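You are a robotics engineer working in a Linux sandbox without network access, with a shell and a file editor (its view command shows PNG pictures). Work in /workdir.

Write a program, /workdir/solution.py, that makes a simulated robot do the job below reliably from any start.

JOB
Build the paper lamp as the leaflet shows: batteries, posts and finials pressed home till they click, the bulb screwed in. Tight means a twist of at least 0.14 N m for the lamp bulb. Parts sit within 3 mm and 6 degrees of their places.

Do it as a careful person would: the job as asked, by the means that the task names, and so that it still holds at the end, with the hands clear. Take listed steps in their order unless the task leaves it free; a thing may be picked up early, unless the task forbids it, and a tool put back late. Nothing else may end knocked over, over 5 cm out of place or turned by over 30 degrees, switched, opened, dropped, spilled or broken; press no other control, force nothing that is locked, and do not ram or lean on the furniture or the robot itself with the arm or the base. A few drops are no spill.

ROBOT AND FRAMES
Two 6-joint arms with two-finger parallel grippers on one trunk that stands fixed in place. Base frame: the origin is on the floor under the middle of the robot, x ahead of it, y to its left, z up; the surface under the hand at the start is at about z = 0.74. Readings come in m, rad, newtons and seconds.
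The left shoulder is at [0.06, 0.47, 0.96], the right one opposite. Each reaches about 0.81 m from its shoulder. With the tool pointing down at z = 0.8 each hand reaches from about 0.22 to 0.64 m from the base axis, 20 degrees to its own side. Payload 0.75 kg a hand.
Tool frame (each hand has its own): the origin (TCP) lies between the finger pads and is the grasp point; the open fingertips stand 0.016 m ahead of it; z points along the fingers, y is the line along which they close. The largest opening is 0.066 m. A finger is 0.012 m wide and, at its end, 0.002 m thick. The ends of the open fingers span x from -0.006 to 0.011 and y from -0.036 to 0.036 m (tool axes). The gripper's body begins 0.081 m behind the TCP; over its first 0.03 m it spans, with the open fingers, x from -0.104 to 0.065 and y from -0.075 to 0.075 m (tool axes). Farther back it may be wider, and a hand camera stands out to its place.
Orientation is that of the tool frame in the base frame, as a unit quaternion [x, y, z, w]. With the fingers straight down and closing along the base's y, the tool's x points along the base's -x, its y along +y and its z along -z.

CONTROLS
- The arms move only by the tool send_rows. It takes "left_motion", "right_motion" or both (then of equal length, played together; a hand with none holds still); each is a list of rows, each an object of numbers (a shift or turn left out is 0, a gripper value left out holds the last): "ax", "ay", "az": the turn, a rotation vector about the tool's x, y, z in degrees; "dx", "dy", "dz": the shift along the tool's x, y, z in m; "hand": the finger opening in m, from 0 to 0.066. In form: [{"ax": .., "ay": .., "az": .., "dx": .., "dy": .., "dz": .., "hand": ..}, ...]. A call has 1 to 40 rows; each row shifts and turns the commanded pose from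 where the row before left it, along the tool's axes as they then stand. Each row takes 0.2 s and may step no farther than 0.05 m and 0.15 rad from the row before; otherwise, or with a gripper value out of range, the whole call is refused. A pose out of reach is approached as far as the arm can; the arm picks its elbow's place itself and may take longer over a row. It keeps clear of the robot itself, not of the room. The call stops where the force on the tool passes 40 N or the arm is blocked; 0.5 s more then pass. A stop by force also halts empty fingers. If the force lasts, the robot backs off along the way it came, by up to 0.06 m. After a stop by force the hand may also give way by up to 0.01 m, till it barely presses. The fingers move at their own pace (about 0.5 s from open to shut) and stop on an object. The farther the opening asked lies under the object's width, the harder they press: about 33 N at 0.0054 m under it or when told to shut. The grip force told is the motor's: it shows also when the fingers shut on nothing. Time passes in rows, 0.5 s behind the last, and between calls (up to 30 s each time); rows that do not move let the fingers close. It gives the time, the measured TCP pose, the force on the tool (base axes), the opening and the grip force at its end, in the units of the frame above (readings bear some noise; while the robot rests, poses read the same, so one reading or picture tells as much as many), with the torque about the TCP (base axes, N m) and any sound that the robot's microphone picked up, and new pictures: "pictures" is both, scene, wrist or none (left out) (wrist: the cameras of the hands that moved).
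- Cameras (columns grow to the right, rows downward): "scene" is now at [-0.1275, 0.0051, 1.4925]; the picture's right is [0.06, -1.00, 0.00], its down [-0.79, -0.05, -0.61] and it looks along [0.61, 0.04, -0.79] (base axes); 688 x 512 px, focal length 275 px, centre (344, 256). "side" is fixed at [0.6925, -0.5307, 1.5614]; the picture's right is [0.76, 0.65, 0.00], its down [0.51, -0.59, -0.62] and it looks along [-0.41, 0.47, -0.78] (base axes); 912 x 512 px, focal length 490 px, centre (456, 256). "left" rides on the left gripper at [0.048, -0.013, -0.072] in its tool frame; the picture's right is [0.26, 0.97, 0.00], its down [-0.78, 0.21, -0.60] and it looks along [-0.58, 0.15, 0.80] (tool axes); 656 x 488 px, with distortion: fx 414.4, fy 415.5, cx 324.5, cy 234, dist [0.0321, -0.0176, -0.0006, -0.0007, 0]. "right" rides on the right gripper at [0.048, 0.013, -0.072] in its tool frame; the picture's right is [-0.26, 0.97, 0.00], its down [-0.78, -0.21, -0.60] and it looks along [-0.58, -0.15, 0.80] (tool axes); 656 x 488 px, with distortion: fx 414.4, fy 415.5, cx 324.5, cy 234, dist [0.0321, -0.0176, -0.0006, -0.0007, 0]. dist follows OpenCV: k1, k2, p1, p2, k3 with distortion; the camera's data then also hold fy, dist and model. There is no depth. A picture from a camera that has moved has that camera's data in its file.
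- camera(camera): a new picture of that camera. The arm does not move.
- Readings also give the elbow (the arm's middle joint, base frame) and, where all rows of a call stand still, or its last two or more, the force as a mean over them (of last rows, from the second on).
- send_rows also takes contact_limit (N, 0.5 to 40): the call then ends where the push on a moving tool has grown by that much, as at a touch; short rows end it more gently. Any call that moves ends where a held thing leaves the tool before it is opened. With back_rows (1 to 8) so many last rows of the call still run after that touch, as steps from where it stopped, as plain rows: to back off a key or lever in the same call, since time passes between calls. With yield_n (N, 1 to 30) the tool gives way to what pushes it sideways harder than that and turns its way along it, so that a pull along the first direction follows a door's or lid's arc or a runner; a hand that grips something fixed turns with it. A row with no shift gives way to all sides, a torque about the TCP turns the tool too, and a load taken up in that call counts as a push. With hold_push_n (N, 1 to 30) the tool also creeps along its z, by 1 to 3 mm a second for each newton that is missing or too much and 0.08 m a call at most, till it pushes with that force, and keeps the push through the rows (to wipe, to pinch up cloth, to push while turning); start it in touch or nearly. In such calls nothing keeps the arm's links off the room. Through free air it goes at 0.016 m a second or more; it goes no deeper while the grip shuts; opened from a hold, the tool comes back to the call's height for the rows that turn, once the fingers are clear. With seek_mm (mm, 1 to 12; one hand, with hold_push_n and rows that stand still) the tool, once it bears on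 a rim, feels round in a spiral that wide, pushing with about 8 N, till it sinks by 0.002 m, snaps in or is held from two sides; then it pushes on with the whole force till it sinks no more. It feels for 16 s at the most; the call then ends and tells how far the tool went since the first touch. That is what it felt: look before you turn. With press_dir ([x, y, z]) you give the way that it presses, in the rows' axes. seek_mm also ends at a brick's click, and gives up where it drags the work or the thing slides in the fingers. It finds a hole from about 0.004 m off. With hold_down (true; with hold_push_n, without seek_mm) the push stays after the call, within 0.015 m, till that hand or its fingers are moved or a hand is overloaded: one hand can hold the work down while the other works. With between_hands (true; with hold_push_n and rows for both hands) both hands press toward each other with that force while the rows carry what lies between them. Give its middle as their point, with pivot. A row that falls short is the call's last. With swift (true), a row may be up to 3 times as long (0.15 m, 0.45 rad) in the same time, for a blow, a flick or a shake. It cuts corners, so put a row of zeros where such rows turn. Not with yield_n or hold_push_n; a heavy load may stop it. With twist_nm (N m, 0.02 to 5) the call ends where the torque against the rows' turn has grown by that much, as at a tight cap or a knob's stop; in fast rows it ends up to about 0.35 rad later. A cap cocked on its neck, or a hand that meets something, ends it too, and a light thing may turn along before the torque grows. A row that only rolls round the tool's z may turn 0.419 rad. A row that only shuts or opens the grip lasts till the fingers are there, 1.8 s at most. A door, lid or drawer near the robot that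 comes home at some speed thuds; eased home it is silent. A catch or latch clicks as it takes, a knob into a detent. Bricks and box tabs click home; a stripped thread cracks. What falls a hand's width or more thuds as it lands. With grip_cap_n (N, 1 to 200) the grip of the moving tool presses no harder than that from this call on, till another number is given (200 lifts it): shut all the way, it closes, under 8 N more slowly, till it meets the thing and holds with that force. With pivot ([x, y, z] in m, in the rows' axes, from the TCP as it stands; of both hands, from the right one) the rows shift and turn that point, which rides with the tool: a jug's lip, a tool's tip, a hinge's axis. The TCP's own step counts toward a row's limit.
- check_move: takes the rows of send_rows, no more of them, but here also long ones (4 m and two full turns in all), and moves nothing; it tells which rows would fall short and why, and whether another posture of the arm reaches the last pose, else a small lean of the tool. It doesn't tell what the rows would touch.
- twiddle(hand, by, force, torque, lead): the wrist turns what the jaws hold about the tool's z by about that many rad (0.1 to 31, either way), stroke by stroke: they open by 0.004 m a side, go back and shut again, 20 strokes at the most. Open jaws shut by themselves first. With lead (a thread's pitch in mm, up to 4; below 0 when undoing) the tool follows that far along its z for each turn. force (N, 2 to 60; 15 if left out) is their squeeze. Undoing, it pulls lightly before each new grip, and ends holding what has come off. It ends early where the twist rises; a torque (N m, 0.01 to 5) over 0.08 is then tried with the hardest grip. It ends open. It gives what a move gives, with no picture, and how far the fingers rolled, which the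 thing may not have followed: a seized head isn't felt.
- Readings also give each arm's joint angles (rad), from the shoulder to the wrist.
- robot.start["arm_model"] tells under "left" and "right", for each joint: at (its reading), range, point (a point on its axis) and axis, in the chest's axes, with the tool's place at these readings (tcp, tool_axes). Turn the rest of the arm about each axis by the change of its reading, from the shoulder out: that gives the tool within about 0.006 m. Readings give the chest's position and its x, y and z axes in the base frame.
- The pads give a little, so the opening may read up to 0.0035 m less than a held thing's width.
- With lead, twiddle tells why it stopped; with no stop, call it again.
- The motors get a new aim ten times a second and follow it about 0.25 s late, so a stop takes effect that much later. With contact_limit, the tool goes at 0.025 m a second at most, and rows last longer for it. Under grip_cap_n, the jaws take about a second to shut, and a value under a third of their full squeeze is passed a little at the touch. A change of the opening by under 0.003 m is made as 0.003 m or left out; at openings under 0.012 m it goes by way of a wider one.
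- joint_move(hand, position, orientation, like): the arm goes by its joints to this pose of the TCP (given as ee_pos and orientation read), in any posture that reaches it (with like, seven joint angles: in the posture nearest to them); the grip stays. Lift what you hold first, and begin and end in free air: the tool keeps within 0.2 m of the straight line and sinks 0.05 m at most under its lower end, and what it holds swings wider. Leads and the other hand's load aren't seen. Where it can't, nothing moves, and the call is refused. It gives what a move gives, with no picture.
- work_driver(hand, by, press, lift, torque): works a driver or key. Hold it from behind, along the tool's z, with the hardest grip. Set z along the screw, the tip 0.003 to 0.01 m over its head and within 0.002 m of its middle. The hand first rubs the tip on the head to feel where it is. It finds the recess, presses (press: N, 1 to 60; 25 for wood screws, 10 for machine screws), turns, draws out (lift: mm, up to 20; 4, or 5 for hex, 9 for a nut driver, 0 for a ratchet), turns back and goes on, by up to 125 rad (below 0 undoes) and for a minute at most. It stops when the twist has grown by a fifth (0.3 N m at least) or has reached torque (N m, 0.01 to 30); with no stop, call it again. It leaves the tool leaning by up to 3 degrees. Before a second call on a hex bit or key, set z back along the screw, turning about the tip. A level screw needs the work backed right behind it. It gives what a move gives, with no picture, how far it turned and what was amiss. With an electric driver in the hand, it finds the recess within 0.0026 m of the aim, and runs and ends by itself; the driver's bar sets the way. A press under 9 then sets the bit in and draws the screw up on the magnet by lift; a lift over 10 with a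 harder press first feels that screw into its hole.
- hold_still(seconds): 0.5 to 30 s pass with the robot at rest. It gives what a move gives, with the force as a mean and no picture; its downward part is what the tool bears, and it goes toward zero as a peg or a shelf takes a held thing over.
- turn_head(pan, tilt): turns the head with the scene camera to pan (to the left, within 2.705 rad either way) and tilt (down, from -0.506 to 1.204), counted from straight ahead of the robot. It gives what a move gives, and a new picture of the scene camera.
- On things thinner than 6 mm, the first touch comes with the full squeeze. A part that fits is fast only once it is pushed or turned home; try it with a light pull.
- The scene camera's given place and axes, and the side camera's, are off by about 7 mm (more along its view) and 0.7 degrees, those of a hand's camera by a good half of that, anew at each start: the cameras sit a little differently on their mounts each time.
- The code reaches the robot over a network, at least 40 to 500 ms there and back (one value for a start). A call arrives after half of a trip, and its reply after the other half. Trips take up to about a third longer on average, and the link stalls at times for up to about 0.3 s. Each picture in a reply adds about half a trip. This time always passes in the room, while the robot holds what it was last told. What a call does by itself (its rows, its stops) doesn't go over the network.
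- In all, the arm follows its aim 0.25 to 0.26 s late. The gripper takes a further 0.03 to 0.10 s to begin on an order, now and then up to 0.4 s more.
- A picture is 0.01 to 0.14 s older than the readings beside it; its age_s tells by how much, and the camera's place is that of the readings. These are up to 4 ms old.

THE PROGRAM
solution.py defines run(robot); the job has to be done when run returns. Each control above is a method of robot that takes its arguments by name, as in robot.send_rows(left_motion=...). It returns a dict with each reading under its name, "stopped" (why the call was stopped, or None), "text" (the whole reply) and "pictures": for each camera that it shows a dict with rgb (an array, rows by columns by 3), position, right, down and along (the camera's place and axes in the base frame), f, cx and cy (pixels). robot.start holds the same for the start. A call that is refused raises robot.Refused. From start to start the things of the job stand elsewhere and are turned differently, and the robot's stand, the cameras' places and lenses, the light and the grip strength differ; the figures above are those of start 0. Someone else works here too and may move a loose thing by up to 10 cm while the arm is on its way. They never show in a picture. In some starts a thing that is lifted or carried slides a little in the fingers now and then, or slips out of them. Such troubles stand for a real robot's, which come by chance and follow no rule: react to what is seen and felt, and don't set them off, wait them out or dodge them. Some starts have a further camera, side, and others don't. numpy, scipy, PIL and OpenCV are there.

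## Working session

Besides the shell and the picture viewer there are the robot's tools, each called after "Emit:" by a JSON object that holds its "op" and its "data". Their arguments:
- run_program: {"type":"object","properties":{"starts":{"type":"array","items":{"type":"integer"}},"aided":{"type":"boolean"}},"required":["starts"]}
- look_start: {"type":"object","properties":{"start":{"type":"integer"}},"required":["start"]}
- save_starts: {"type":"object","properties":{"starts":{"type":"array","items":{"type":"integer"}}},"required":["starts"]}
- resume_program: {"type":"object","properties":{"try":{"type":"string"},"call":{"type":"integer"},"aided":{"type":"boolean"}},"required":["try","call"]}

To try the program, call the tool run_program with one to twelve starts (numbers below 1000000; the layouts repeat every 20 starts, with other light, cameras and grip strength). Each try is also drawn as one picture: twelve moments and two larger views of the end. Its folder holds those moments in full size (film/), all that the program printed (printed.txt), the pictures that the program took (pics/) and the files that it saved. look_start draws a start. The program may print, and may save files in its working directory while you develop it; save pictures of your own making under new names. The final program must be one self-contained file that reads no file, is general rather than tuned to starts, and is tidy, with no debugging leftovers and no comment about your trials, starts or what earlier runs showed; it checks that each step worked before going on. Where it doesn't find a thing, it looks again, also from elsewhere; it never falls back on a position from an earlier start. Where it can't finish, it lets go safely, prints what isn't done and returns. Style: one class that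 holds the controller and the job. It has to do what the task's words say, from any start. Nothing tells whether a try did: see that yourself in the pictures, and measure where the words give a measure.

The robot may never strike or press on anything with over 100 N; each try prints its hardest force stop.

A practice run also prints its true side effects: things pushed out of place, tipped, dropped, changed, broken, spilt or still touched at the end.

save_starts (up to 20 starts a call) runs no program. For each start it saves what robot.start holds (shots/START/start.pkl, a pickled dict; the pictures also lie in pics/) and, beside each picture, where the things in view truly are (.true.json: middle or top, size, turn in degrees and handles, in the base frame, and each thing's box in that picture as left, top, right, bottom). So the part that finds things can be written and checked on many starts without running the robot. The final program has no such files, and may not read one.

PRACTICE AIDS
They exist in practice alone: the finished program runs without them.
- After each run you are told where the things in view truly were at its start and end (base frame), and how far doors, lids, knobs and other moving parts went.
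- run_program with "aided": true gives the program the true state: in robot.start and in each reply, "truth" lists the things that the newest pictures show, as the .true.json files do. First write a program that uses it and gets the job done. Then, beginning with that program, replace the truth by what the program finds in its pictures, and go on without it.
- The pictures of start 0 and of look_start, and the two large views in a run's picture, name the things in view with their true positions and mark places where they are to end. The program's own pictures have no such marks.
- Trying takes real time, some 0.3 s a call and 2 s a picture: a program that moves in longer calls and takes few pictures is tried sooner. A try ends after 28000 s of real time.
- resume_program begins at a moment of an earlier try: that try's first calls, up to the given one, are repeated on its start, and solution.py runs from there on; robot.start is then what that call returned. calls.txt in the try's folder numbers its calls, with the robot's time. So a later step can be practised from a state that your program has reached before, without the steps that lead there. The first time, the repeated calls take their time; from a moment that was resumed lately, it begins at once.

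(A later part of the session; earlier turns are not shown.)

```bash
cd /workdir && cat src/core.py
```

```text
# ---------------------------------------------------------------- the controller and the job

TABLE_HEIGHT = 0.749
ROOT, ZERO, FLEX, WOBBLE = slice(0, 6), slice(6, 12), slice(12, 15), slice(15, 21)
WOBBLE_SIGMAS = np.array([0.0005] * 3 + [0.002] * 3)
FIT_FLOOR = np.array([0.0001] * 3 + [0.0007] * 3)
SURVEY = [(-0.03, 0.05, 0.33, 0.7, 1.0), (0, 0, 0.25, 1.5, 0.9), (0, 0, 0.25, 0.0, 0.8), (-0.15, 0, 0.28, 0.4, 1.3),
          (-0.15, 0.25, 0.33, 0.0, 1.45), (-0.02, 0.25, 0.3, -0.5, 1.1), (-0.02, 0.33, 0.3, 1.0, 1.1)]
MEETING_PLACES = [(x, y, z) for x in (-0.16, -0.08) for y in (-0.06, 0.04) for z in (0.08, 0.16, 0.24)]
PARKED = np.array([0.75, -0.45, 1.75, 0.0, 1.65, 0.4])
REST_FORCE, NEARLY_STRAIGHT, MOST_LAG = 2.5, 0.8, 0.02


def camera_pose(picture):
    u, _, vt = np.linalg.svd(np.array([picture['right'], picture['down'], picture['along']]).T)
    return pose(u @ vt, picture['position'])


def bore_agrees(view, T):
    """1 if the end of a finial at T that faces the camera is open or shut as it should be, -1 if not, 0 if none faces it."""
    seen = inverse(placed(view.camera)) @ T
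    eye = inverse(seen)[:3, 3] - FINIAL.heart
    if abs(eye[2]) < 0.3 * np.linalg.norm(eye):
        return 0
    circle, end = np.c_[np.cos(ALL_WAYS), np.sin(ALL_WAYS), 0 * ALL_WAYS], UP * 0.0212 * (eye[2] > 0)
    middle, rim = (np.median(sample(view.tone, pixels(view, apply(seen, end + r * circle)))[:, 2]) for r in (0.002, 0.0053))
    return 1 if (rim - middle > 0.45) == (eye[2] < 0) else -1


class LampBuilder:
    def __init__(self, robot):
        self.robot = robot
        self.rng = np.random.default_rng(0)
        self.covariance = np.zeros((0, 0))
        self.frames = []
        self.stand = shift(-0.5, 0, -TABLE_HEIGHT)
        self.arms = self.left, self.right = [self.make_arm(name) for name in SIDE]
        self.fixtures = [node(model=GROUND), node(model=HOLDERS)]
        self.parts = []
        self.base = None
        self.clicked = False
        self.setbacks = 0
        self.berth = 0.018
        self.take_readings(robot.start)

    # ------------------------------------------------------------ what is known, and how well

    def enlist(self, covariance):
        """Makes room in the filter for further unknowns and tells where they are."""
        slot = len(self.covariance) + np.arange(len(covariance))
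        self.covariance = np.pad(self.covariance, (0, len(slot)))
        self.covariance[np.ix_(slot, slot)] = covariance
        return slot

    def doubt(self, frame, covariance):
        """Forgets how well the place of a frame was known."""
        if frame.slot is None:
            frame.slot = self.enlist(covariance)
            self.frames.append(frame)
        self.covariance[frame.slot] = self.covariance[:, frame.slot] = 0
        self.covariance[np.ix_(frame.slot, frame.slot)] = covariance + 1e-10 * np.eye(6)

    def loosen(self, frame, covariance):
        """Allows for a frame having moved a little."""
        self.covariance[np.ix_(frame.slot, frame.slot)] += covariance

    def make_arm(self, name):
        start, side = self.robot.start, SIDE[name]
        build = start['arm_model'][name]
        shoulder = shift(*np.add(start['chest position'], build['point'][1]))
        read = pose(Rotation.from_quat(start[name + '_orientation']).as_matrix(), start[name + '_ee_pos'])
        read[:3, :3] = forward(side, np.delete(build['at'], 2))[:3, :3]
        mount = inverse(read) @ camera_pose(start['pictures'][name])
        tool = node(model=GRIPPER)
        arm = Record(name=name, side=side, shoulder=shoulder, mount=mount, tool=tool, camera=node(mount.copy(), tool),
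                     fingers=[node(parent=tool, model=one) for one in FINGERS], errors=np.zeros(21), held=None, course=[],
                     joints=np.delete(build['at'], 2), aim=np.delete(build['at'], 2), drift=np.inf, width=OPEN,
                     learnt=np.zeros((2, 6)), usual=np.zeros((2, 6)), jaws=None, stuck=0)
        arm.slot = self.enlist(variances([0.014, 0.014, 0.005], [0.008, 0.008, 0.012], [0.018, 0.01, 0.01, 0.04, 0.025, 0.03],
                                         [0.003, 0.01, 0.01], WOBBLE_SIGMAS))
        self.doubt(arm.camera, variances([0.0035] * 3, [0.006] * 3))
        return arm

    def root(self, arm):
        return self.stand @ arm.shoulder @ nudge(arm.errors[ROOT])

    def joint_errors(self, arm, q):
        return arm.errors[ZERO] + np.r_[0, 0, arm.errors[FLEX] * weight_torques(arm.side, q)[2:5], 0]

    def tool_at(self, arm, q):
        """Where the tool truly is when the joints read so."""
        return self.root(arm) @ forward(arm.side, q + self.joint_errors(arm, q)) @ nudge(arm.errors[WOBBLE])

    def joints_for(self, arm, T):
        """What the joints read when the tool truly is there."""
        true = backward(arm.side, inverse(self.root(arm)) @ T @ inverse(nudge(arm.errors[WOBBLE])))
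        read = true - self.joint_errors(arm, true - arm.errors[ZERO])
        return read if true[2] > ELBOW_OFFSET + 0.05 else np.r_[read[:2], 0, read[3:]]

    def set_joints(self, arm, q):
        """Takes a new reading of the joints; what was learnt of the tool's small local error fades with the way."""
        kept = np.exp(-np.abs(q - arm.joints).max() / 0.5 - 0.02)
        slot = arm.slot[WOBBLE]
        arm.errors[WOBBLE] *= kept
        self.covariance[slot] *= kept
        self.covariance[:, slot] *= kept
        self.covariance[slot, slot] += (1 - kept ** 2) * WOBBLE_SIGMAS ** 2
        arm.joints = q
        arm.tool.T = self.tool_at(arm, q)

    def listen(self, reply):
        for line in reply.get('text', '').splitlines():
            for sound in line.partition('heard:')[2].replace(',', ' ').split():
                self.clicked = 'snap' in sound or 'click' in sound or (self.clicked and 'pop' not in sound)

    def take_readings(self, reply):
        self.listen(reply)
        for arm in self.arms:
            q = np.delete(reply[arm.name + '_joint angles'], 2)
            miss = reply[arm.name + '_ee_pos'] - (arm.shoulder @ forward(arm.side, q))[:3, 3]
            J = jacobian(arm.side, q)[:3]
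            self.set_joints(arm, q + J.T @ np.linalg.solve(J @ J.T + 0.003 * np.eye(3), miss))
            arm.width = reply[arm.name + '_grip_width']
            for side, one in zip((-1, 1), arm.fingers):
                one.T = shift(0, side * arm.width / 2, 0)

    def sensitivity(self, free):
        """How a step of each of these frames follows from the filter's unknowns."""
        G = np.zeros((6 * len(free), len(self.covariance)))
        for k, frame in enumerate(free):
            rows = G[6 * k:6 * k + 6]
            arm = next((arm for arm in self.arms if arm.tool is frame), None)
            if arm is None:
                rows[:, frame.slot] = np.eye(6)
                continue
            q = arm.joints + self.joint_errors(arm, arm.joints)
            T = forward(arm.side, q)
            J = adjoint(pose(T[:3, :3].T)) @ jacobian(arm.side, q)
            rows[:, arm.slot] = np.c_[adjoint(inverse(T)), J, (J * weight_torques(arm.side, q))[:, 2:5], np.eye(6)]
        return G

    def uncertainty(self, free):
        G = self.sensitivity(free)
        return G @ self.covariance @ G.T

    def absorb(self, free, start, posterior):
        """Takes a fit of the free frames, begun at these poses, into the filter."""
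        G = self.sensitivity(free)
        prior, unit = G @ self.covariance @ G.T, np.eye(len(G))
        step = np.concatenate([offset(T, frame.T) for T, frame in zip(start, free)])
        information = np.linalg.inv(posterior) - np.linalg.inv(prior)
        floor = np.linalg.inv(unit + information * np.tile(FIT_FLOOR, len(free)) ** 2)
        gain = self.covariance @ G.T @ np.linalg.inv(unit + floor @ information @ prior) @ floor
        change = gain @ np.linalg.solve(posterior, step)
        self.covariance -= gain @ information @ G @ self.covariance
        self.covariance = (self.covariance + self.covariance.T) / 2
        for T, frame in zip(start, free):
            frame.T = T
        for frame in self.frames:
            frame.T = frame.T @ nudge(change[frame.slot])
        for arm in self.arms:
            arm.errors += change[arm.slot]
            arm.tool.T = self.tool_at(arm, arm.joints)

    def holder(self, part):
        return next((arm for arm in self.arms if arm.held is part), None)

    def add_part(self, kind, T, covariance, loose=False):
        part = node(T, model=kind)
        vars(part).update(loose=loose, origin=T, astray=False, missed=0, clicked=False, pushes=0, done=False)
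        self.doubt(part, covariance)
        self.parts.append(part)
        return part

    def resting_doubt(self, kind, T, across, turn):
        """The covariance of a part that rests on something level."""
        A = adjoint(inverse(T) @ pose(at=apply(T, kind.heart)))
        return A @ variances(across, across, 0.001, 0.04, 0.04, turn) @ A.T

    def pad_doubt(self, part, slide, turn, across=0.0001, twist=0.002):
        """The covariance of a part that may have slid and turned between the pads."""
        A = adjoint(inverse(part.T) @ shift(*PAD))
        return A @ variances(slide, across, slide, twist, turn, twist) @ A.T

    # ------------------------------------------------------------ seeing

    def bodies(self):
        return self.fixtures + self.parts + [body for arm in self.arms for body in (arm.tool, *arm.fingers)]

    def snap(self, arm):
        reply = self.robot.camera(camera=arm.name)
        self.listen(reply)
        picture = reply['pictures'][arm.name]
        self.set_joints(arm, backward(arm.side, inverse(arm.shoulder) @ camera_pose(picture) @ inverse(arm.mount)))
        view = make_view(picture, arm.camera)
        view.arm = arm
        return view

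    def scene(self, view, traced=(), without=None):
        return view, [body for body in self.bodies() if body is not view.arm.tool and body is not without], traced

    def refit(self, scenes, free, sought=(), least=0.4, reaches=(6, 4, 2.5)):
        """Fits the free frames to the scenes, and keeps the fit if the pictures bear it out.

        Each of sought is a frame that may be far off, with the bodies by which it is found."""
        start, covariance = [frame.T.copy() for frame in free], self.uncertainty(free)
        for frame, marks in sought:
            sights = [edges(view, shown, [body for body in shown if marks(body)]) for view, shown, _ in scenes]
            search(sights, [frame], self.uncertainty([frame]), self.rng)
        result = fit(scenes, free, start, covariance, reaches)
        steady = self.fixtures + [part for part in self.parts if not part.loose]
        result.good = max(support(result)[0], support(result, steady)[0]) > least
        if result.good:
            self.absorb(free, start, result.covariance)
        else:
            for T, frame in zip(start, free):
                frame.T = T
        return result

    def register(self, views, focus=()):
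        """Improves the places of the hands and the parts by these views; those in focus may be far off.

        A loose part that fails to show twice running has been moved."""
        landmarks = self.fixtures + [part for part in self.parts if not self.holder(part) and not among(part, focus)]
        sought = [(view.arm.tool, lambda body: among(body, landmarks)) for view in views
                  if np.diag(self.uncertainty([view.arm.tool]))[3:].max() > 0.006 ** 2]
        sought += [(part, lambda body, part=part: body is part) for part in focus]
        scenes = [self.scene(view, self.fixtures + self.parts + self.other(view.arm).fingers) for view in views]
        result = self.refit(scenes, [arm.tool for arm in self.arms] + [view.camera for view in views] + self.parts, sought)
        for part in self.parts:
            share, amount = support(result, [part])
            if result.good and amount > 12 and part.loose and not self.holder(part):
                part.missed = part.missed + 1 if share < 0.12 else 0
                part.astray = part.astray or part.missed > 1
        return result

    def pin_down(self, arms, part, rivals, nearly):
        """Fits a part to new pictures, and tries rival poses while that is poorly borne out.

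        A rival is the share that makes it needless, the pose and its doubt. One that wins is known nearly."""
        views = [self.snap(arm) for arm in arms]
        result = self.register(views, [part])
        scenes = [self.scene(view, [body for body in self.parts if rides_on(body, part)]) for view in views]
        for enough, T, doubt in rivals:
            share, amount = support(result, [part])
            if share > enough:
                break
            kept, part.T = part.T, T
            search([edges(*scene) for scene in scenes], [part], doubt, self.rng)
            better, more = support(fit(scenes, [part], [T], doubt), [part])
            self.note('rival', share, amount, better, more, (offset(kept, part.T) * 1e3).round(1))
            if better > max(share + 0.1, 0.45) and more > 0.6 * amount:
                self.note('JUMP')
                self.doubt(part, nearly)
                result = self.register(views, [part])
            else:
                part.T = kept
        return result

    def measure_mount(self, arm):
        """Finds how the camera sits on the hand from the outlines of the fingers at several openings."""
        scenes = []
        for width in (0.02, 0.04, OPEN):
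            self.send(arm, [{'hand': width}])
            fingers = [node(one.T, arm.tool, one.model) for one in arm.fingers]
            scenes.append((self.snap(arm), fingers, fingers))
        for _ in range(4):
            result = self.refit(scenes, [arm.camera], [(arm.camera, lambda body: True)], 0.7, (10, 6, 4, 2.5))
            if result.good:
                break
        return result

    def look(self, *arms, focus=()):
        return self.register([self.snap(arm) for arm in arms], focus)

    @staticmethod
    def borne_out(result, part, least, if_hidden=False):
        share, amount = support(result, [part])
        return result.good and (share > least if amount > 6 else if_hidden)

    def wanted(self):
        return [kind for kind, count in STOCK if sum(part.model is kind for part in self.parts) < count]

    def landing(self, eye, ray):
        """Where a line of sight passes just over the base, the mat or the table, and the height of that ground."""
        for ground, middle, half in ((BASE_TOP, self.base.T, (0.076, 0.076)), (0.0, shift(-0.07, 0, 0), (0.17, 0.41))):
            spot = eye + ray * (ground + 0.01 - eye[2]) / min(ray[2], -1e-6)
            if (np.abs(apply(inverse(middle), spot)[:2]) < half).all():
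                return spot, ground
        return spot, TABLE_TOP

    def balance(self, view):
        """Sets the view's white balance by the mat. Gives a grid of pixels, and the model's material and body at each."""
        grid = np.stack(np.meshgrid(*(np.arange(1.0, n - 1, 3) for n in view.size)), -1)
< truncated lines 297-394 >
... [node(inverse(self.stand) @ placed(body), None, body.model) for body in self.bodies()[len(self.fixtures):]]
        seen = edges(view, layout, layout)
        pick = self.rng.choice(np.flatnonzero(seen.differs), 300)
        points = np.array([apply(layout[body].T, point) for body, point in zip(seen.body[pick], seen.local[pick])])
        places = np.stack(np.meshgrid(np.arange(0.3, 0.71, 0.012), np.arange(-0.25, 0.25, 0.012), TABLE_HEIGHT), -1).reshape(-1, 3)
        tone, trials = cv2.GaussianBlur(view.tone, (0, 0), 1.5), []
        for turn in np.arange(-0.45, 0.46, 0.05):
            uv = pixels(view, apply(inverse(view.camera.T), places[:, None] + points @ rz(turn).T))
            scores = contrast(tone, uv, seen, pick, 3).mean(1)
            trials.append((scores.max(), pose(rz(turn), places[scores.argmax()])))
        kit.T = max(trials, key=lambda trial: trial[0])[1]
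        free, start = [kit, view.camera], [kit.T.copy(), view.camera.T.copy()]
        covariance = variances([0.02, 0.02, 0.005, 1e-4, 1e-4, 0.05], [0.005, 0.005, 0.008], [0.01] * 3)
        search([edges(view, layout + hands, layout)], free, covariance, self.rng)
        share, _ = support(fit([(view, layout + hands, layout)], free, start, covariance, reaches=(3, 2.5, 2)))
        self.note('kit', kit.T[:3, 3], share)
        return kit.T, share

    def locate_kit(self):
        """Finds the kit with the head camera, and so the robot's place in the kit's frame."""
        fits = [self.fit_kit(self.robot.camera(camera='scene')['pictures']['scene'])]
        for pan, tilt in ((0.0, 1.0), (0.3, 0.85), (-0.3, 0.85)):
            if fits[-1][1] < 0.68:
                fits.append(self.fit_kit(self.robot.turn_head(pan=pan, tilt=tilt)['pictures']['scene']))
        kit, share = max(fits, key=lambda found: found[1])
        if share < 0.5:
            raise RuntimeError('the kit is not in sight')
        self.stand = inverse(kit)
        for kind, T in LAYOUT:
            self.add_part(kind, T.copy(), variances(kind.play))
        self.base = self.parts[0]
        for arm in self.arms:
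            arm.tool.T = self.tool_at(arm, arm.joints)

    # ------------------------------------------------------------ moving

    def play(self, arm, path, width=None, rest=0, force=0.0, free=True, tries=6):
        """Sends the arm through these joint readings, aiming past each by what weight and friction take.

        The force (one for all, or one for each step) is pressed straight down with. The friction of a nearly
        straight elbow reads as a large force, so there the arm goes on after a stop. In free air any other stop
        is a setback, and the miss is learnt: mostly for this place, a little for all."""
        aim, reached, lag, way, rows = arm.aim, arm.joints, arm.aim - arm.joints, np.zeros(6), []
        arm.learnt = arm.usual + (arm.learnt - arm.usual) * np.exp(-2 * np.abs(path[-1] - reached).max())
        for q, push in zip(path, np.broadcast_to(force, len(path))):
            low, high = lags(arm.side, q) + arm.learnt
            load, step = -push * jacobian(arm.side, q)[2] / STIFFNESS, q - reached
            going = (np.abs(step) > WORTH_TURNING_BACK) | (step * way > 0)
            way, reached = np.where(going, np.sign(step), way), np.where(going, q, reached)
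            lag = np.clip((low + high) / 2 + load if push else lag, low, high)
            lag = np.where(going, np.where(way > 0, high, low), lag)
            rows += rows_between(arm.side, aim, reached + lag + load)
            aim = reached + lag + load
        rows += [{} for _ in range(rest)]
        if width is not None:
            rows[0]['hand'] = float(width)
        arm.aim = aim
        self.note_play(arm, path, free)
        reply = self.send(arm, rows)
        if reply['stopped'] and tries > 1 and arm.joints[2] < NEARLY_STRAIGHT + 0.04 * abs(force):
            return self.play(arm, path[np.abs(path - arm.joints).sum(1).argmin():], width, rest, force, free, tries - 1)
        if free and reply['stopped']:
            raise RuntimeError(f'the {arm.name} arm was stopped')
        if free:
            lesson = np.clip(reached - arm.joints, -MOST_LAG, MOST_LAG) * (way != 0) * np.where([way < 0, way > 0], 0.6, 0.45)
            arm.learnt, arm.usual = np.clip([arm.learnt + lesson, arm.usual + 0.3 * lesson], -MOST_LAG, MOST_LAG)
        return reply

    def send(self, arm, rows, **options):
        for first in range(0, len(rows), 40):
            try:
                reply = self.robot.send_rows(**{arm.name + '_motion': rows[first:first + 40]}, pictures='none', **options)
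            except self.robot.Refused:
                self.reset_aims()
                raise
            self.take_readings(reply)
            arm.drift += 1
            short = 'out of reach' in reply['text']
            if short or reply['stopped'] or 'is now the measured one' in reply['text']:
                self.reset_aims()
                self.berth += 0.005 * ("robot's body" in reply['text'])
                if short:
                    raise RuntimeError(f'the {arm.name} arm fell short')
                break
        return reply

    def reset_aims(self):
        """Follows the robot, which after a stop aims both arms at about what holds them where they are."""
        for arm in self.arms:
            arm.aim, arm.drift = arm.joints + 0.72 * lags(arm.side, arm.joints).mean(0), np.inf

    def anchor(self, arm):
        """Sets the robot's aim outright. The rows only tell steps, so the aim drifts with the calls."""
        T = arm.shoulder @ forward(arm.side, arm.aim)
        with suppress(self.robot.Refused):
            self.take_readings(self.robot.joint_move(
                hand=arm.name, position=T[:3, 3].tolist(), orientation=Rotation.from_matrix(T[:3, :3]).as_quat().tolist(),
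                like=np.insert(arm.aim, 2, 0).tolist()))
            arm.drift = 0

    def relax(self, arm, force=0.0):
        """Takes all push off the arm but this downward force, so that it doesn't creep."""
        aim, load = arm.aim, -force * jacobian(arm.side, arm.joints)[2] / STIFFNESS
        arm.aim = arm.joints + (lags(arm.side, arm.joints) + arm.learnt).mean(0) + load
        self.send(arm, rows_between(arm.side, aim, arm.aim))

    def line(self, arm, start, goal, step=0.01):
        """Joint readings along a straight way of the tool."""
        turn, way = offset(start, goal)[3:], goal[:3, 3] - start[:3, 3]
        count = int(max(np.linalg.norm(way), 0.12 * np.linalg.norm(turn)) / step + 1)
        path = np.array([self.joints_for(arm, pose(start[:3, :3] @ expm(turn * t), start[:3, 3] + way * t))
                         for t in np.linspace(0, 1, count + 1)])
        if min(map(slack, path[1:])) < -0.04 or np.abs(np.diff(path, axis=0)).max() > 0.6:
            raise RuntimeError('a straight way is out of reach')
        return path[1:]

    def glide(self, arm, *goals, step=0.01, **options):
        return self.play(arm, np.vstack([self.line(arm, *leg, step) for leg in zip((arm.tool.T, *goals), goals)]), **options)

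    def settle(self, arm, goal):
        """Moves the tool till its pads are near enough to their goal."""
        for tolerance in (0.0012, 0.0015, 0.002):
            self.glide(arm, goal, rest=1)
            if np.linalg.norm((apply(goal, PAD) - apply(arm.tool.T, PAD)) * [1, 1, 0.8]) < tolerance:
                break

    def surroundings(self, arm, without=(), other_arm=True):
        other = self.other(arm)
        things = [(placed(body), body.model.boxes) for body in self.fixtures + self.parts
                  if not among(body, without) and body is not arm.held and (other_arm or body is not other.held)]
        things.append((LEAFLET, [box(0.02, 0, 0.18, 0.04, 0.5, 0.4)]))
        things.append((self.root(arm) @ inverse(arm.shoulder) @ shift(self.berth, 0, self.berth), [PLATFORM]))
        if other_arm:
            for T, q in [(other.tool.T, other.joints)] + [(T, self.joints_for(other, T)) for T in other.course]:
                things += hand_boxes(T, other.width)
                things += [(pose(at=middle), [box(0, 0, 0, 0.1, 0.1, 0.1, 0.05)]) for middle in self.forearm(other, q)]
        return obstacles(things)

    def other(self, arm):
        return self.left if arm is self.right else self.right

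    def forearm(self, arm, q):
        points = apply(self.root(arm), chain(arm.side, q + arm.errors[ZERO])[1])
        return np.linspace(points[2], points[3], 7)

    def skin(self, arm, width=None):
        """Spheres on the fingers and on what they hold, in the tool's frame."""
        spheres = [fingers_skin(arm.width if width is None else width)]
        if arm.held is not None:
            spheres.append(moved(arm.held.T, shell(arm.held.model.boxes, 0.012)))
        return np.vstack(spheres)

    def clearance(self, arm, q, things, skin, T=None):
        T = self.tool_at(arm, q) if T is None else T
        return min(gap(moved(T, skin), things), gap(moved(T, GRIPPER_SKIN), things),
                   gap(np.c_[self.forearm(arm, q), np.full(7, 0.04)], things))

    def route(self, arm, goal, things, skin):
        """Joint readings that lead clear of things to the goal, closer together where the way is narrow."""
        start = arm.joints
        ends = [(self.tool_at(arm, q)[:3, 3], self.clearance(arm, q, things, skin)) for q in (start, goal)]

        def leg(a, b, margin):
            span = max(np.linalg.norm(jacobian(arm.side, q)[:3] @ (b - a)) + 0.12 * np.abs(b - a)[3:].sum() for q in (a, b))
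            span = max(span, 0.33 * np.linalg.norm(offset(forward(arm.side, a), forward(arm.side, b))[3:]), 1e-6)
            path, t, room = [], 0.0, self.clearance(arm, a, things, skin)
            while t < 1:
                t = min(t + np.clip(0.9 * room, 0.006, 0.045) / span, 1.0)
                path.append(a + t * (b - a))
                T = self.tool_at(arm, path[-1])
                room = self.clearance(arm, path[-1], things, skin, T)
                if room < min(margin, *(0.8 * least - 0.001 + 0.1 * np.linalg.norm(T[:3, 3] - at) for at, least in ends)):
                    return None
            return path

        def raised(q, height):
            T = shift(0, 0, height) @ self.tool_at(arm, q)
            inward = (self.root(arm)[:3, 3] - T[:3, 3]) * [1, 1, 0]
            options = (self.joints_for(arm, shift(*(k * inward)) @ T) for k in (0, 0.03, 0.07, 0.12, 0.2))
            return next((via for via in options if slack(via) > 0), q)

        def follow(corners, margin):
            path = []
            for a, b in zip(corners, corners[1:]):
                steps = leg(a, b, margin)
                if steps is None:
                    return None
                path += steps + steps[-1:]
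            return path[:-1]

        def detours(margin):
            yield [start, goal]
            for height in (0.03, 0.06, 0.1, 0.15, 0.2):
                a, b = raised(start, height), raised(goal, height)
                yield from ([start, b, goal], [start, a, goal], [start, a, b, goal])
            trees = [[start]], [[goal]]
            for turn in range(160):
                tree, facing = trees[turn % 2], trees[1 - turn % 2]
                way = tree[int(len(tree) * self.rng.random() ** 0.5)]
                via = raised(way[-1], self.rng.uniform(0, 0.06))
                via = via + self.rng.uniform(0, 0.6) * (PARKED - via) + self.rng.normal(0, 0.3 * self.rng.random(), 6)
                if slack(via) > 0 and leg(way[-1], via, margin):
                    tree.append(way + [via])
                    rest = min(facing, key=lambda other: np.abs(other[-1] - via)[:3].sum())
                    if leg(via, rest[-1], margin):
                        yield (tree[-1] + rest[::-1])[::-1 if turn % 2 else 1]

        paths = (follow(corners, margin) for margin in (0.025, 0.01) for corners in detours(margin))
        return next((path for path in paths if path is not None), None)

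    def travel(self, arm, goal, width=None):
        """Takes the arm through free air to these joint readings, with the other arm out of the way if need be."""
        skin = self.skin(arm) if width is None else np.vstack([self.skin(arm), self.skin(arm, width)])
        things, other = self.surroundings(arm), self.other(arm)
        movable = not other.course and np.abs(other.joints - PARKED).max() > 0.1 and goal is not PARKED
        blocked = movable and self.clearance(arm, goal, things, skin) < min(
            0.012, self.clearance(arm, goal, self.surroundings(arm, other_arm=False), skin) - 1e-6)
        path = None if blocked else self.route(arm, goal, things, skin)
        if path is None and movable:
            self.travel(other, PARKED)
            path = self.route(arm, goal, self.surroundings(arm), skin)
        if path is None:
            raise RuntimeError('no free way for the arm')
        self.play(arm, path, width)
        if arm.drift > 8:
            self.anchor(arm)

    def vantage(self, arm, points, distance, liking, without=()):
        """Joint readings from which the arm's camera sees these points, in the direction that is liked best."""
        target, options = np.mean(points, 0), []
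        wrist, shoulder = apply(inverse(arm.camera.T), (0, 0, -HAND)), self.root(arm)[:3, 3]
        for heading, pitch, roll, farther in self.rng.uniform((-np.pi, 0.05, -np.pi, 0), (np.pi, 1.55, np.pi, 1), (6000, 4)):
            axes = rz(heading) @ ry(np.pi / 2 + pitch) @ rz(roll)
            eye = target - distance * (1 + farther ** 2) * axes[:, 2]
            if np.linalg.norm(eye + axes @ wrist - shoulder) < UPPER_ARM + FOREARM - 0.008:
                options.append((liking(axes[:, 2]) - 0.6 * farther ** 2, pose(axes, eye) @ inverse(arm.camera.T)))
            if len(options) == 700:
                break
        options = [(merit, T, self.joints_for(arm, T)) for merit, T in options]
        options = [(merit - 0.06 * np.abs(q - arm.joints).sum(), T, q) for merit, T, q in options if slack(q) > 0.06]
        things, skin, best = self.surroundings(arm, other_arm=bool(self.other(arm).course)), self.skin(arm, OPEN), None
        bodies = [body for body in self.bodies() if not rides_on(body, arm.tool) and not among(body, without)]
        for merit, T, q in sorted(options, key=lambda option: -option[0]):
            if best is not None and merit < best[0]:
                break
            if self.clearance(arm, q, things, skin) > 0.025:
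                view = Record(camera=node(T @ arm.camera.T), f=np.full(2, 400.0), centre=np.full(2, 240.0), size=np.full(2, 480))
                ahead = apply(inverse(view.camera.T), points)
                merit -= 3 * np.mean(cast(view, bodies, pixels(view, ahead))[0] < ahead[:, 2] - 0.004)
                if best is None or merit > best[0]:
                    best = merit, q
        if best is None:
            raise RuntimeError('no place to look from')
        return best[1]
```

```bash
cd /workdir && sed -n 295,396p src/core.py
```

```text
        """Sets the view's white balance by the mat. Gives a grid of pixels, and the model's material and body at each."""
        grid = np.stack(np.meshgrid(*(np.arange(1.0, n - 1, 3) for n in view.size)), -1)
        bodies = self.scene(view)[1]
        _, material, _, owner = (a.reshape(*grid.shape[:2], -1)[..., 0] for a in cast(view, bodies, grid.reshape(-1, 2)))
        mat = material == MATERIAL['mat']
        view.balance = np.median(sample(view.tone, grid)[mat], 0) if mat.sum() > 300 else None
        return grid, material, owner

    def discover(self, view):
        """Seeks the missing parts in patches of their colour that the model does not explain."""
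        C = placed(view.camera)
        for kind in self.wanted():
            grid, material, owner = self.balance(view)
            if view.balance is None:
                return
            on_base = (owner == len(self.fixtures)) & (material == MATERIAL['wood']) & (kind.colour != 'wood')
            mask = unlikeness(view, grid).argmin(-1) == MATERIAL[kind.colour]
            mask &= on_base | np.isin(material, (MATERIAL['mat'], MATERIAL['table']))
            mask = cv2.morphologyEx(mask.astype(np.uint8), cv2.MORPH_OPEN, np.ones((2, 2), np.uint8), anchor=(0, 0))
            _, _, stats, middles = cv2.connectedComponentsWithStats(mask)
            for area, middle in sorted(zip(stats[1:, 4], middles[1:] * 3 + 2.5), key=lambda patch: -patch[0])[:12]:
                ray = C[:3, :3] @ np.r_[(middle - view.centre) / view.f, 1]
                spot, _ = self.landing(C[:3, 3], ray)
                size = area * (3 * (spot - C[:3, 3]) @ C[:3, 2] / view.f[0]) ** 2 / kind.area
                if -0.3 < spot[0] < 0.16 and -0.55 < spot[1] < 0.45 and 0.25 < size < 2.5 and among(kind, self.wanted()):
                    best = self.guesses(view, kind, ray)[0]
                    if best.share > 0.62:
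                        self.drop_doubles(kind, best.T)
                        self.add_part(kind, best.T, self.resting_doubt(kind, best.T, 0.0015, 0.05), loose=True)

    def drop_doubles(self, kind, T):
        """Forgets smaller loose parts that would lie within a part at T: they were bits of it."""
        things = obstacles([(T, kind.boxes)])
        self.parts = [part for part in self.parts if not part.loose or part.model.radius >= kind.radius
                      or gap(np.r_[apply(placed(part), part.model.heart), 0][None], things) > 0]

    def guesses(self, view, kind, ray, without=None):
        """A part fitted to the picture in each way of resting on this line of sight, the best first."""
        bodies, eye, found = self.scene(view, without=without)[1], placed(view.camera)[:3, 3], []
        spot, ground = self.landing(eye, ray)
        spread = 0.45 * max(kind.radius - 0.055, 0)
        patch = surround(view, bodies, spot, kind.radius + 0.012 + spread)
        for R, height, turns in kind.rests:
            heart = eye + ray * (ground + height - eye[2]) / ray[2]

            def trial(x):
                return node(pose(rz(x[2]) @ R, heart + [x[0], x[1], 0]) @ shift(*-np.array(kind.heart)), model=kind)

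            def gain(x):
                return explains(patch, trial(x))[0]

            starts = [(0, 0, turn) for turn in turns]
            starts += [(*self.rng.normal(0, spread, 2), self.rng.choice(turns)) for _ in range(int(8000 * spread))]
            x = climb(gain, np.array(max(starts, key=gain), float), np.array([0.004, 0.004, 0.16 * (len(turns) > 1)]))
            for end_for_end in (0, np.pi) if turns is ALL_WAYS else (0,):
                guess = trial(x + [0, 0, end_for_end])
                covariance = self.resting_doubt(kind, guess.T, 0.003, 0.1) + 1e-9 * np.eye(6)
                share, _ = support(fit([(view, bodies + [guess], [guess])], [guess], [guess.T.copy()], covariance))
                gained, shown, whole = explains(patch, guess)
                merit = gained * (1 + share) * (1 + 0.15 * bore_agrees(view, guess.T) if kind is FINIAL else 1)
                found.append(Record(T=guess.T, merit=merit, share=share * (shown > 0.8 * whole and gained > 0.45 * shown)))
        found.sort(key=lambda guess: -guess.merit)
        self.note('guesses', kind.name, found[0].T[:3, 3], found[0].share > 0.62, *[f'{g.T[:3, 2].round(1)} {g.merit:.0f} {g.share:.2f}' for g in found[:3]])
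        return found

    def scan(self, arm):
        """Looks for the missing parts."""
        result = self.look(arm)
        if result.good:
            self.discover(result.sights[0].view)

    def reconsider(self, view, part):
        """Sees in a close picture whether a loose part rests another way round than was thought."""
        self.balance(view)
        if view.balance is None:
            return False
        kind, eye = part.model, placed(view.camera)[:3, 3]
        guesses = self.guesses(view, kind, apply(part.T, kind.heart) - eye, part)
        same = max([guess.merit for guess in guesses if guess.T[:3, 2] @ part.T[:3, 2] > 0.8], default=0)
        if guesses[0].share < 0.45 or guesses[0].merit < 1.02 * same:
            return False
        part.T = guesses[0].T
        self.doubt(part, self.resting_doubt(kind, part.T, 0.0015, 0.05))
        return True

    def note(self, *things):
        pass

    def note_play(self, *things):
        pass

    def note_misfit(self, *things):
        pass

    def fit_kit(self, picture):
        """The kit's pose in the robot's frame as the head camera's picture shows it, and how well that is borne out."""
        kit = node(shift(0.5, 0, TABLE_HEIGHT))
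        view = make_view(picture, node(camera_pose(picture)))
        layout = [node(T, kit, kind) for kind, T in [(GROUND, pose()), (HOLDERS, pose())] + LAYOUT]
        hands = [node(inverse(self.stand) @ placed(body), None, body.model) for body in self.bodies()[len(self.fixtures):]]
        seen = edges(view, layout, layout)
        pick = self.rng.choice(np.flatnonzero(seen.differs), 300)
```

```bash
cd /workdir && sed -n 1,360p src/job.py
```

```text
    def park(self, arm):
        if np.abs(arm.joints - PARKED).max() > 0.1:
            self.travel(arm, PARKED)

    # ------------------------------------------------------------ planning

    @property
    def margin(self):
        """The room that a plan has to leave; less after each setback."""
        return 0.0025 * 0.7 ** self.setbacks

    def best_pose(self, arm, poses, jaws, rise, things, margin):
        """Of these poses of the tool, the merit and number of the one where a part is best taken or left.

        After setbacks chance has a say, so that other ways get tried."""
        options, best = [], None
        skin = np.vstack([fingers_skin(jaws.opening), fingers_skin(jaws.width)])
        for number, T in enumerate(poses):
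            stops = [self.joints_for(arm, T)]
            if slack(stops[0]) > 20 * margin:
                stops += [self.joints_for(arm, near) for near in (T @ shift(0, 0, -BACK), shift(0, 0, rise) @ T)]
                if min(map(slack, stops)) > 20 * margin and np.ptp(stops, axis=0).max() < 1.4:
                    luck = self.rng.normal(0, 0.1 * self.setbacks)
                    options.append((min(*map(slack, stops), 0.4) / 0.4 + 0.2 * slack(stops[0]) + luck, number, stops))
        for ease, number, stops in sorted(options, key=lambda option: -option[0]):
            if best is not None and ease + 1 < best[0]:
                break
            fingers = moved(shift(*(0.0045 * poses[number][2, :3])), skin)
            room = min(self.clearance(arm, q, things, fingers) for q in stops)
            if room > margin and (best is None or ease + min(room / 0.008, 1) > best[0]):
                best = ease + min(room / 0.008, 1), number
        return best

    def picks(self, arm, kind, T, choice, things):
        """The grips out of the choice, each turned its best way, with which the arm can take a part that lies at T."""
        found = []
        for bonus, grip in choice:
            turned = [G for G in kind.ways @ grip if abs(T[2] @ G[:, 1]) < kind.askew and T[2] @ G[:, 2] < 0.2]
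            best = self.best_pose(arm, [T @ G for G in turned], jaws_for(kind, grip), kind.lift, things, 0.8 * self.margin)
            if best is not None:
                found.append(Record(merit=best[0] + bonus, arm=arm, grip=turned[best[1]]))
        return found

    def holds_on(self, part):
        """The ways in which the free hands can take a part."""
        things = self.surroundings(self.left, [part], other_arm=False)
        return [hold for arm in self.arms if arm.held is None
                for hold in self.picks(arm, part.model, placed(part), part.model.grips, things)]

    def ending(self, arm, part, grip, seat, margin):
        """How well the arm can seat a part that it holds so, turned which way, and how far the part slides by itself."""
        kind, things = part.model, self.surroundings(arm, [part], other_arm=False)
        goals = seat @ kind.ways
        for slide in kind.slides:
            poses = [shift(0, 0, slide) @ self.base.T @ goal @ grip for goal in goals]
            best = self.best_pose(arm, poses, jaws_for(kind, grip), kind.hover + 0.02 - slide, things, margin)
            if best is not None:
                return Record(merit=best[0] - 50 * slide, goal=goals[best[1]], slide=slide)
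        return None

    def plans(self, part, holds, seat, margin):
        """Ways to get a part to its seat from these holds, each with the step that follows the taking."""
        direct = [Record(merit=hold.merit + end.merit - 4 * hold.arm.stuck, part=part, hold=hold,
                         step=partial(self.put_in, hold.arm, end.goal, end.slide))
                  for hold in holds for end in [self.ending(hold.arm, part, hold.grip, seat, margin)] if end]
        if not holds or any(plan.hold.arm.stuck < 2 for plan in direct):
            return direct
        ends = [Record(merit=bonus + end.merit, arm=arm, grip=grip) for arm in self.arms for bonus, grip in part.model.grips
                for end in [self.ending(arm, part, grip, seat, self.margin)] if end]
        holds, ends = (sorted(options, key=lambda option: -option.merit) for options in (holds, ends))
        return (self.plan_rests if part.model.lays else self.plan_passes)(part, holds, ends, margin) or direct

    def resting_places(self, part):
        """Chance poses in which the part could rest on a free spot of the mat."""
        kind, things = part.model, self.surroundings(self.left, [part, self.fixtures[0]], other_arm=False)
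        spots = [(x, y) for x in np.arange(-0.215, 0.07, 0.015) for y in np.arange(-0.37, 0.38, 0.015)
                 if gap(np.array([[x, y, 0.02, 0.0], [x, y, 0.04, 0.0]]), things, 0.15) > kind.radius + 0.01]
        for _ in range(3000 * bool(spots)):
            R, height, _ = kind.rests[self.rng.integers(max(kind.lays, 1))]
            yield pose(rz(self.rng.uniform(0, 2 * np.pi)) @ R, (*self.rng.choice(spots), height)) @ shift(*-np.array(kind.heart))

    def layings(self, hold, kind, T, things):
        """The merit and the part's pose, if it can be laid down at T from this hold."""
        squared = pose(rz(np.arctan2(hold.grip[0, 1], hold.grip[1, 1]))) @ hold.grip if len(kind.ways) > 4 else hold.grip
        return [(put.merit, T @ put.grip @ inverse(hold.grip)) for put in self.picks(hold.arm, kind, T, [(0, squared)], things)]

    def plan_rests(self, part, holds, ends, margin):
        """Ways to lay the part down on the mat so that it can be taken anew with one of these grips."""
        kind, things, plans = part.model, self.surroundings(self.left, [part], other_arm=False), []
        for trial, T in enumerate(self.resting_places(part)):
            if len(plans) * trial > 1500:
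                break
            hold = holds[int(len(holds) * self.rng.random() ** 2)]
            for merit, rest in self.layings(hold, kind, T, things):
                later = [pick.merit + end.merit for end in ends[:10] for pick in self.picks(end.arm, kind, T, [(0, end.grip)], things)]
                if later:
                    plans.append(Record(merit=(hold.merit + merit + max(later)) / 2 - 4, part=part, hold=hold,
                                        step=partial(self.lay_down, hold.arm, rest)))
        return plans

    def plan_passes(self, part, holds, ends, margin):
        """Ways to pass the part to the other hand, which takes it with one of these grips."""
        kind, things, plans = part.model, self.surroundings(self.left, [part], other_arm=False), []
        pairs = [(hold, end, grip) for hold in holds for end in ends if end.arm is not hold.arm for grip in kind.ways @ end.grip]
        taker = np.vstack([fingers_skin(kind.opening), GRIPPER_SKIN])
        for hold, end, grip in sorted(pairs, key=lambda pair: -pair[0].merit - pair[1].merit):
            if hold.grip[:3, 2] @ grip[:3, 2] > 0.5:
                continue
            if gap(moved(grip, taker), obstacles(hand_boxes(hold.grip, kind.opening))) < 0.008 + margin:
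                continue
            places = []
            for T in (pose(rz(turn), place) for place in MEETING_PLACES for turn in ALL_WAYS):
                stops = [(arm, self.joints_for(arm, T @ G @ shift(0, 0, -back)))
                         for arm, G in ((hold.arm, hold.grip), (end.arm, grip)) for back in (0, BACK)]
                places.append((min(slack(q) for _, q in stops), T, stops))
            for ease, T, stops in sorted(places, key=lambda place: -place[0])[:12]:
                room = min(gap(moved(T, shell(kind.boxes, 0.02)), things),
                           *(self.clearance(arm, q, things, fingers_skin(kind.opening)) for arm, q in stops))
                if ease > 48 * self.margin and room > 0.02:
                    plans.append(Record(merit=hold.merit + end.merit + min(ease, 0.4) - 4, part=part, hold=hold,
                                        step=partial(self.pass_over, hold.arm, T, grip)))
                    break
            if len(plans) > 3:
                break
        return plans

    def panel_ease(self, T):
        """The joints' slack at the panel that is hardest to reach when the base lies at T."""
        return max(merit + min(slack(self.joints_for(arm, shift(0, 0, height) @ T @ PANEL.seats[0] @ way @ grip)) for height in (0, PANEL.hover))
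                   for arm in self.arms for way in PANEL.ways for merit, grip in FAR_PANEL_GRIPS)

    # ------------------------------------------------------------ finding

    def view(self, arm, spot, distance, heading, pitch):
        """Brings the arm's camera to look at a spot, as near to this direction as it gets."""
        wish = rz(heading) @ ry(pitch) @ [1, 0, 0]
        self.travel(arm, self.vantage(arm, [spot], distance, lambda along: 4 * along @ wish), OPEN)

    def visit(self, spot, pitch):
        """Brings a free hand near enough to look at a spot from a chance side, and tells which hand."""
        arm = self.left if spot[1] + self.rng.normal(0, 0.06) > 0 else self.right
        arm = arm if arm.held is None else self.other(arm)
        self.attempt(self.view, arm, spot, 0.25, self.rng.uniform(0, 2 * np.pi), pitch)
        return arm

    def survey(self):
        """Finds the kit and the loose parts, and learns the arms' errors on the way."""
        self.locate_kit()
        for arm in self.arms:
            self.attempt(self.park, arm)
        for arm in self.arms:
            for number, (x, y, distance, heading, pitch) in enumerate(SURVEY):
                self.attempt(self.view, arm, (x, -arm.side * y, 0.035), distance, arm.side * heading, pitch)
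                if number == 0:
                    self.measure_mount(arm)
                self.scan(arm)
            self.attempt(self.park, arm)
        for kind in self.wanted():
            self.search_for(kind)

    def search_for(self, kind, near=()):
        """Looks for a missing part, first at these places, then all over the mat from changing sides."""
        spots = [place[:2] for place in near] * 3 + [(x, y) for y in (0, -0.2, -0.38, 0.2, 0.36) for x in (-0.16, 0.02)] * 2
        for x, y in spots:
            if not among(kind, self.wanted()):
                break
            self.scan(self.visit((x, y, 0.02), 1.25))

    def find_again(self, part, seat):
        """Seeks a part that has gone astray: where it last rested or in its seat if it was over these, else anywhere."""
        kind, last = part.model, apply(placed(part), part.model.heart)
        part.astray, part.missed, part.parent = False, 0, None
        goal = self.base.T @ self.nearest_way(part, seat)
        for T, sunk in ((shift(0, 0, 0.003) @ goal, 0.004), (part.origin, 0.001)):
            heart = apply(T, kind.heart)
            for tilt in (0.02, 0.04, 0.08, 0.02) if np.hypot(*(heart - last)[:2]) < 0.05 else ():
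                part.T = T
                arm = self.visit(heart + [0, 0, 0.8 * kind.heart[2]], 0.8)
                self.doubt(part, variances(0.001, 0.001, sunk, tilt, tilt, 0.02))
                if self.borne_out(self.look(arm, focus=[part]), part, 0.55):
                    part.origin = part.T
                    return
        if kind is PANEL:
            part.astray = True
            raise RuntimeError('a panel is not in sight')
        self.parts = [other for other in self.parts if other is not part]
        self.search_for(kind, [last])

    def find_base(self, *poses):
        """Finds the base anew: at one of these poses, or else anywhere near."""
        doubt, nearly = variances(0.008, 0.008, 1e-4, 1e-4, 1e-4, 0.08), variances(0.002, 0.002, 2e-4, 0.001, 0.001, 0.02)
        for _ in range(3):
            chance = [self.base.T @ nudge(self.rng.normal(0, (0.05, 0.05, 0, 0, 0, 0.15))) for _ in range(60)]
            arm = self.visit(self.base.T[:3, 3], 1.1)
            self.loosen(self.base, variances(0.003, 0.003, 0, 0, 0, 0.04))
            result = self.pin_down([arm], self.base, [(0.6, T, doubt) for T in (*poses, *chance)], nearly)
            self.note('base', self.base.T[:3, 3], logm(self.base.T[:3, :3]))
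            if self.borne_out(result, self.base, 0.55):
                self.base.astray = False
                return
        raise RuntimeError('the base is not in sight')

    def see_held(self, arm, slide=0.0003, turn=0.005, alone=False):
        """Finds anew how the part lies in the jaws, allowing for a slight slide and turn, and for a sudden large one.

        A panel that is only seen edge on can't tell of a large one."""
        part, arms = arm.held, [arm] if alone else self.arms
        if self.has_dropped(arm):
            raise RuntimeError(f'the {part.model.name} slipped out of the jaws')
        self.loosen(part, self.pad_doubt(part, slide, turn))
        wide, pad = self.pad_doubt(part, 0.008, 0.25), shift(*PAD)
        rivals = [(0.75, part.T, self.pad_doubt(part, 0.004, 0.08)), (0.45, part.T, wide)]
        rivals += [(0.3, pad @ pose(ry(turn)) @ inverse(pad) @ part.T, wide) for turn in (0.5, -0.5, 1, -1, 1.5, -1.5)]
        eyes = np.array([(inverse(placed(part)) @ placed(seer.camera))[:3, 3] for seer in arms]) - part.model.heart
        if part.model is PANEL and (np.abs(eyes[:, 1]) < 0.35 * np.linalg.norm(eyes, axis=1)).all():
            rivals = []
        return self.pin_down(arms, part, rivals, self.pad_doubt(part, 0.001, 0.02, 0.0004, part.model.twist))

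    def observe(self, arm, marks):
        """Brings the other hand's camera to see these points from beside this hand, and looks at the held part."""
        kind, other, across = arm.held.model, self.other(arm), arm.tool.T[:3, 1]
        self.relax(arm)
        for distance in (0.15 + kind.span, 0.26 + kind.span):
            with suppress(RuntimeError):
                self.travel(other, self.vantage(other, marks, distance,
                                                lambda along: 1.5 * abs(along @ across) - 2 * abs(along[2] + 0.45), [arm.held]), OPEN)
                break
        else:
            self.note('no observer')
            self.park(other)
        return self.see_held(arm, 0.002, 0.04)

    def inspect(self, arm):
        """Looks at the held part from the side, where it is."""
        arm.course = [arm.tool.T]
        self.observe(arm, apply(placed(arm.held), [arm.held.model.heart]))

    def watch(self, arm, goal):
        """Brings the other hand's camera to see the held part enter its seat."""
        kind = arm.held.model
        arm.course = [self.over(arm, goal, height) for height in np.arange(0, kind.hover, 0.04)]
        marks = apply(self.base.T @ goal, [(x, 0, kind.entry + z) for x in (-kind.span, kind.span) for z in (0.002, 0.015)])
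        share, amount = support(self.observe(arm, marks), [self.base])
        self.note('base share', share, amount)
        if amount > 60 and share < 0.25:
            self.base.astray = True
            raise RuntimeError('the base is not where it was')

    def nearest_way(self, part, seat):
        R = (inverse(self.base.T) @ placed(part))[:3, :3]
        return max(seat @ part.model.ways, key=lambda goal: (goal[:3, :3] * R).sum())

    def misfit(self, part, seat):
        """How far the part is beside and above its seat, and its highest corner; its tilt; and whether it is safely in."""
        kind, D = part.model, inverse(self.base.T @ self.nearest_way(part, seat)) @ placed(part)
        beside, above, corner = np.hypot(*D[:2, 3]), D[2, 3], D[2, 3] + kind.span * np.hypot(*D[2, :2])
        askew = np.arccos(min(D[2, 2], 1)) if len(kind.ways) > 4 else np.linalg.norm(logm(D[:3, :3]))
        self.note_misfit(kind, D)
        return Record(beside=beside, above=above, corner=corner, askew=askew, inside=corner < kind.secure and beside < 0.005 and askew < 0.2)

    # ------------------------------------------------------------ handling

    @staticmethod
    def has_dropped(arm):
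        return arm.held is not None and arm.width < max(0.4 * arm.jaws.width, arm.jaws.width - 0.006)

    def shut(self, arm, jaws):
        """Shuts the jaws, and tells whether a thing of the expected width is between them."""
        arm.jaws = jaws
        self.send(arm, [{'hand': 0.0}], grip_cap_n=jaws.squeeze)
        self.note('closed', arm.width)
        return max(0.4 * jaws.width, jaws.width - 0.004) < arm.width < jaws.width + 0.003

    def grasp(self, arm, part, grip):
        """Comes up to the part, sees that it is there, and shuts the jaws on it."""
        kind, jaws, giver = part.model, jaws_for(part.model, grip), self.holder(part)
        self.travel(arm, self.joints_for(arm, placed(part) @ grip @ shift(0, 0, -BACK)), jaws.opening)
        for back in (BACK, 0.015):
            if back < BACK:
                self.glide(arm, placed(part) @ grip @ shift(0, 0, -back), rest=1)
            if giver:
                self.see_held(giver, 0.001, 0.02)
                continue
            if part.loose or back == BACK:
                self.loosen(part, self.resting_doubt(kind, part.T, 0.002, 0.04) if part.loose else variances(kind.play))
            result = self.look(arm, focus=[part])
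            if part.loose and back == BACK and among(kind, (FINIAL, POST)) and self.reconsider(result.sights[0].view, part):
                raise RuntimeError(f'the {kind.name} lies another way round than it seemed')
            if not self.borne_out(result, part, (0.4 if part.loose else 0.27) * 0.9 ** self.setbacks, if_hidden=True):
                part.astray = True
                raise RuntimeError(f'the {kind.name} is not where it was')
        self.settle(arm, placed(part) @ grip)
        self.note('at part', arm.name, (apply(arm.tool.T, PAD) - apply(placed(part) @ grip, PAD)) * 1e3)
        if not self.shut(arm, jaws):
            part.astray = not giver
            raise RuntimeError(f'the jaws missed the {kind.name}')

    def attach(self, arm, part, grip):
        """Enters a part as held. The jaws have centred it and squared it to the pads."""
        pad = shift(*PAD)
        error = offset(arm.tool.T @ pad, placed(part) @ grip @ pad) * [1, 0, 1, 0, 1, 0]
        part.T, part.parent, arm.held = pad @ nudge(error) @ inverse(grip @ pad), arm.tool, part
        self.doubt(part, self.pad_doubt(part, 0.001, 0.02, 0.0004, part.model.twist))

    def let_go(self, arm):
        """Opens the jaws and draws the hand back along its fingers."""
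        self.relax(arm, REST_FORCE * (arm.held is not None))
        self.send(arm, [{'hand': min(max(arm.jaws.opening, arm.width + 0.008), OPEN)}, {}])
        part, arm.held, arm.jaws, arm.course, arm.stuck = arm.held, None, None, [], 0
        if part is not None:
            part.T, part.parent, part.clicked = placed(part), None, self.clicked
            self.doubt(part, variances([0.0015] * 3, [0.02] * 3))
        self.attempt(self.glide, arm, arm.tool.T @ shift(0, 0, -BACK))

    def take(self, arm, part, grip):
        self.park(self.other(arm))
        self.grasp(arm, part, grip)
        part.origin, self.clicked = placed(part), False
        self.attach(arm, part, grip)

    def lift(self, arm):
        """Lifts the held part clear of what is round it. If it sticks, it is let go."""
        part, start = arm.held, arm.tool.T.copy()
        things, skin = self.surroundings(arm), moved(placed(part), shell(part.model.boxes, 0.012))
        height = next((height for height in np.arange(part.model.lift, 0.2, 0.01) if gap(moved(shift(0, 0, height), skin), things) > 0.003
                       or height > part.model.hover + 0.01), part.model.lift)
        for goal in np.linspace(0, height, int(height / 0.02) + 2)[1:]:
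            reply = self.glide(arm, shift(0, 0, goal) @ start, step=0.004, free=False)
            self.note('lift', goal, (arm.tool.T - start)[:3, 3] * 1e3, reply[arm.name + '_force'])
            if not self.has_dropped(arm) and (reply['stopped'] or arm.tool.T[2, 3] < start[2, 3] + goal - 0.009):
                self.glide(arm, start, step=0.004, free=False)
                self.let_go(arm)
                part.astray = True
                raise RuntimeError(f'the {part.model.name} sticks')
            if self.has_dropped(arm):
                break
        self.see_held(arm, 0.001, 0.03, alone=True)

    def lay_down(self, arm, rest):
        part = arm.held
        self.travel(arm, self.joints_for(arm, shift(0, 0, part.model.lift) @ rest @ inverse(part.T)))
        self.see_held(arm, 0.001, 0.03, alone=True)
        self.glide(arm, shift(0, 0, 0.008) @ rest @ inverse(part.T), free=False)
        self.glide(arm, shift(0, 0, -0.002) @ rest @ inverse(part.T), step=0.003, rest=1, free=False)
        self.let_go(arm)
        part.T, part.origin, part.loose = rest, rest, True
        self.doubt(part, self.resting_doubt(part.model, rest, 0.003, 0.08))
        part.astray = not self.borne_out(self.look(arm, focus=[part]), part, 0.4)

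    def pass_over(self, giver, place, grip):
        part, taker = giver.held, self.other(giver)
        self.travel(giver, self.joints_for(giver, place @ inverse(part.T)))
        self.inspect(giver)
        self.grasp(taker, part, grip)
        self.attach(taker, part, grip)
        giver.held = None
        self.let_go(giver)
        self.see_held(taker, 0.0005, 0.02)
        taker.course = [taker.tool.T]
```

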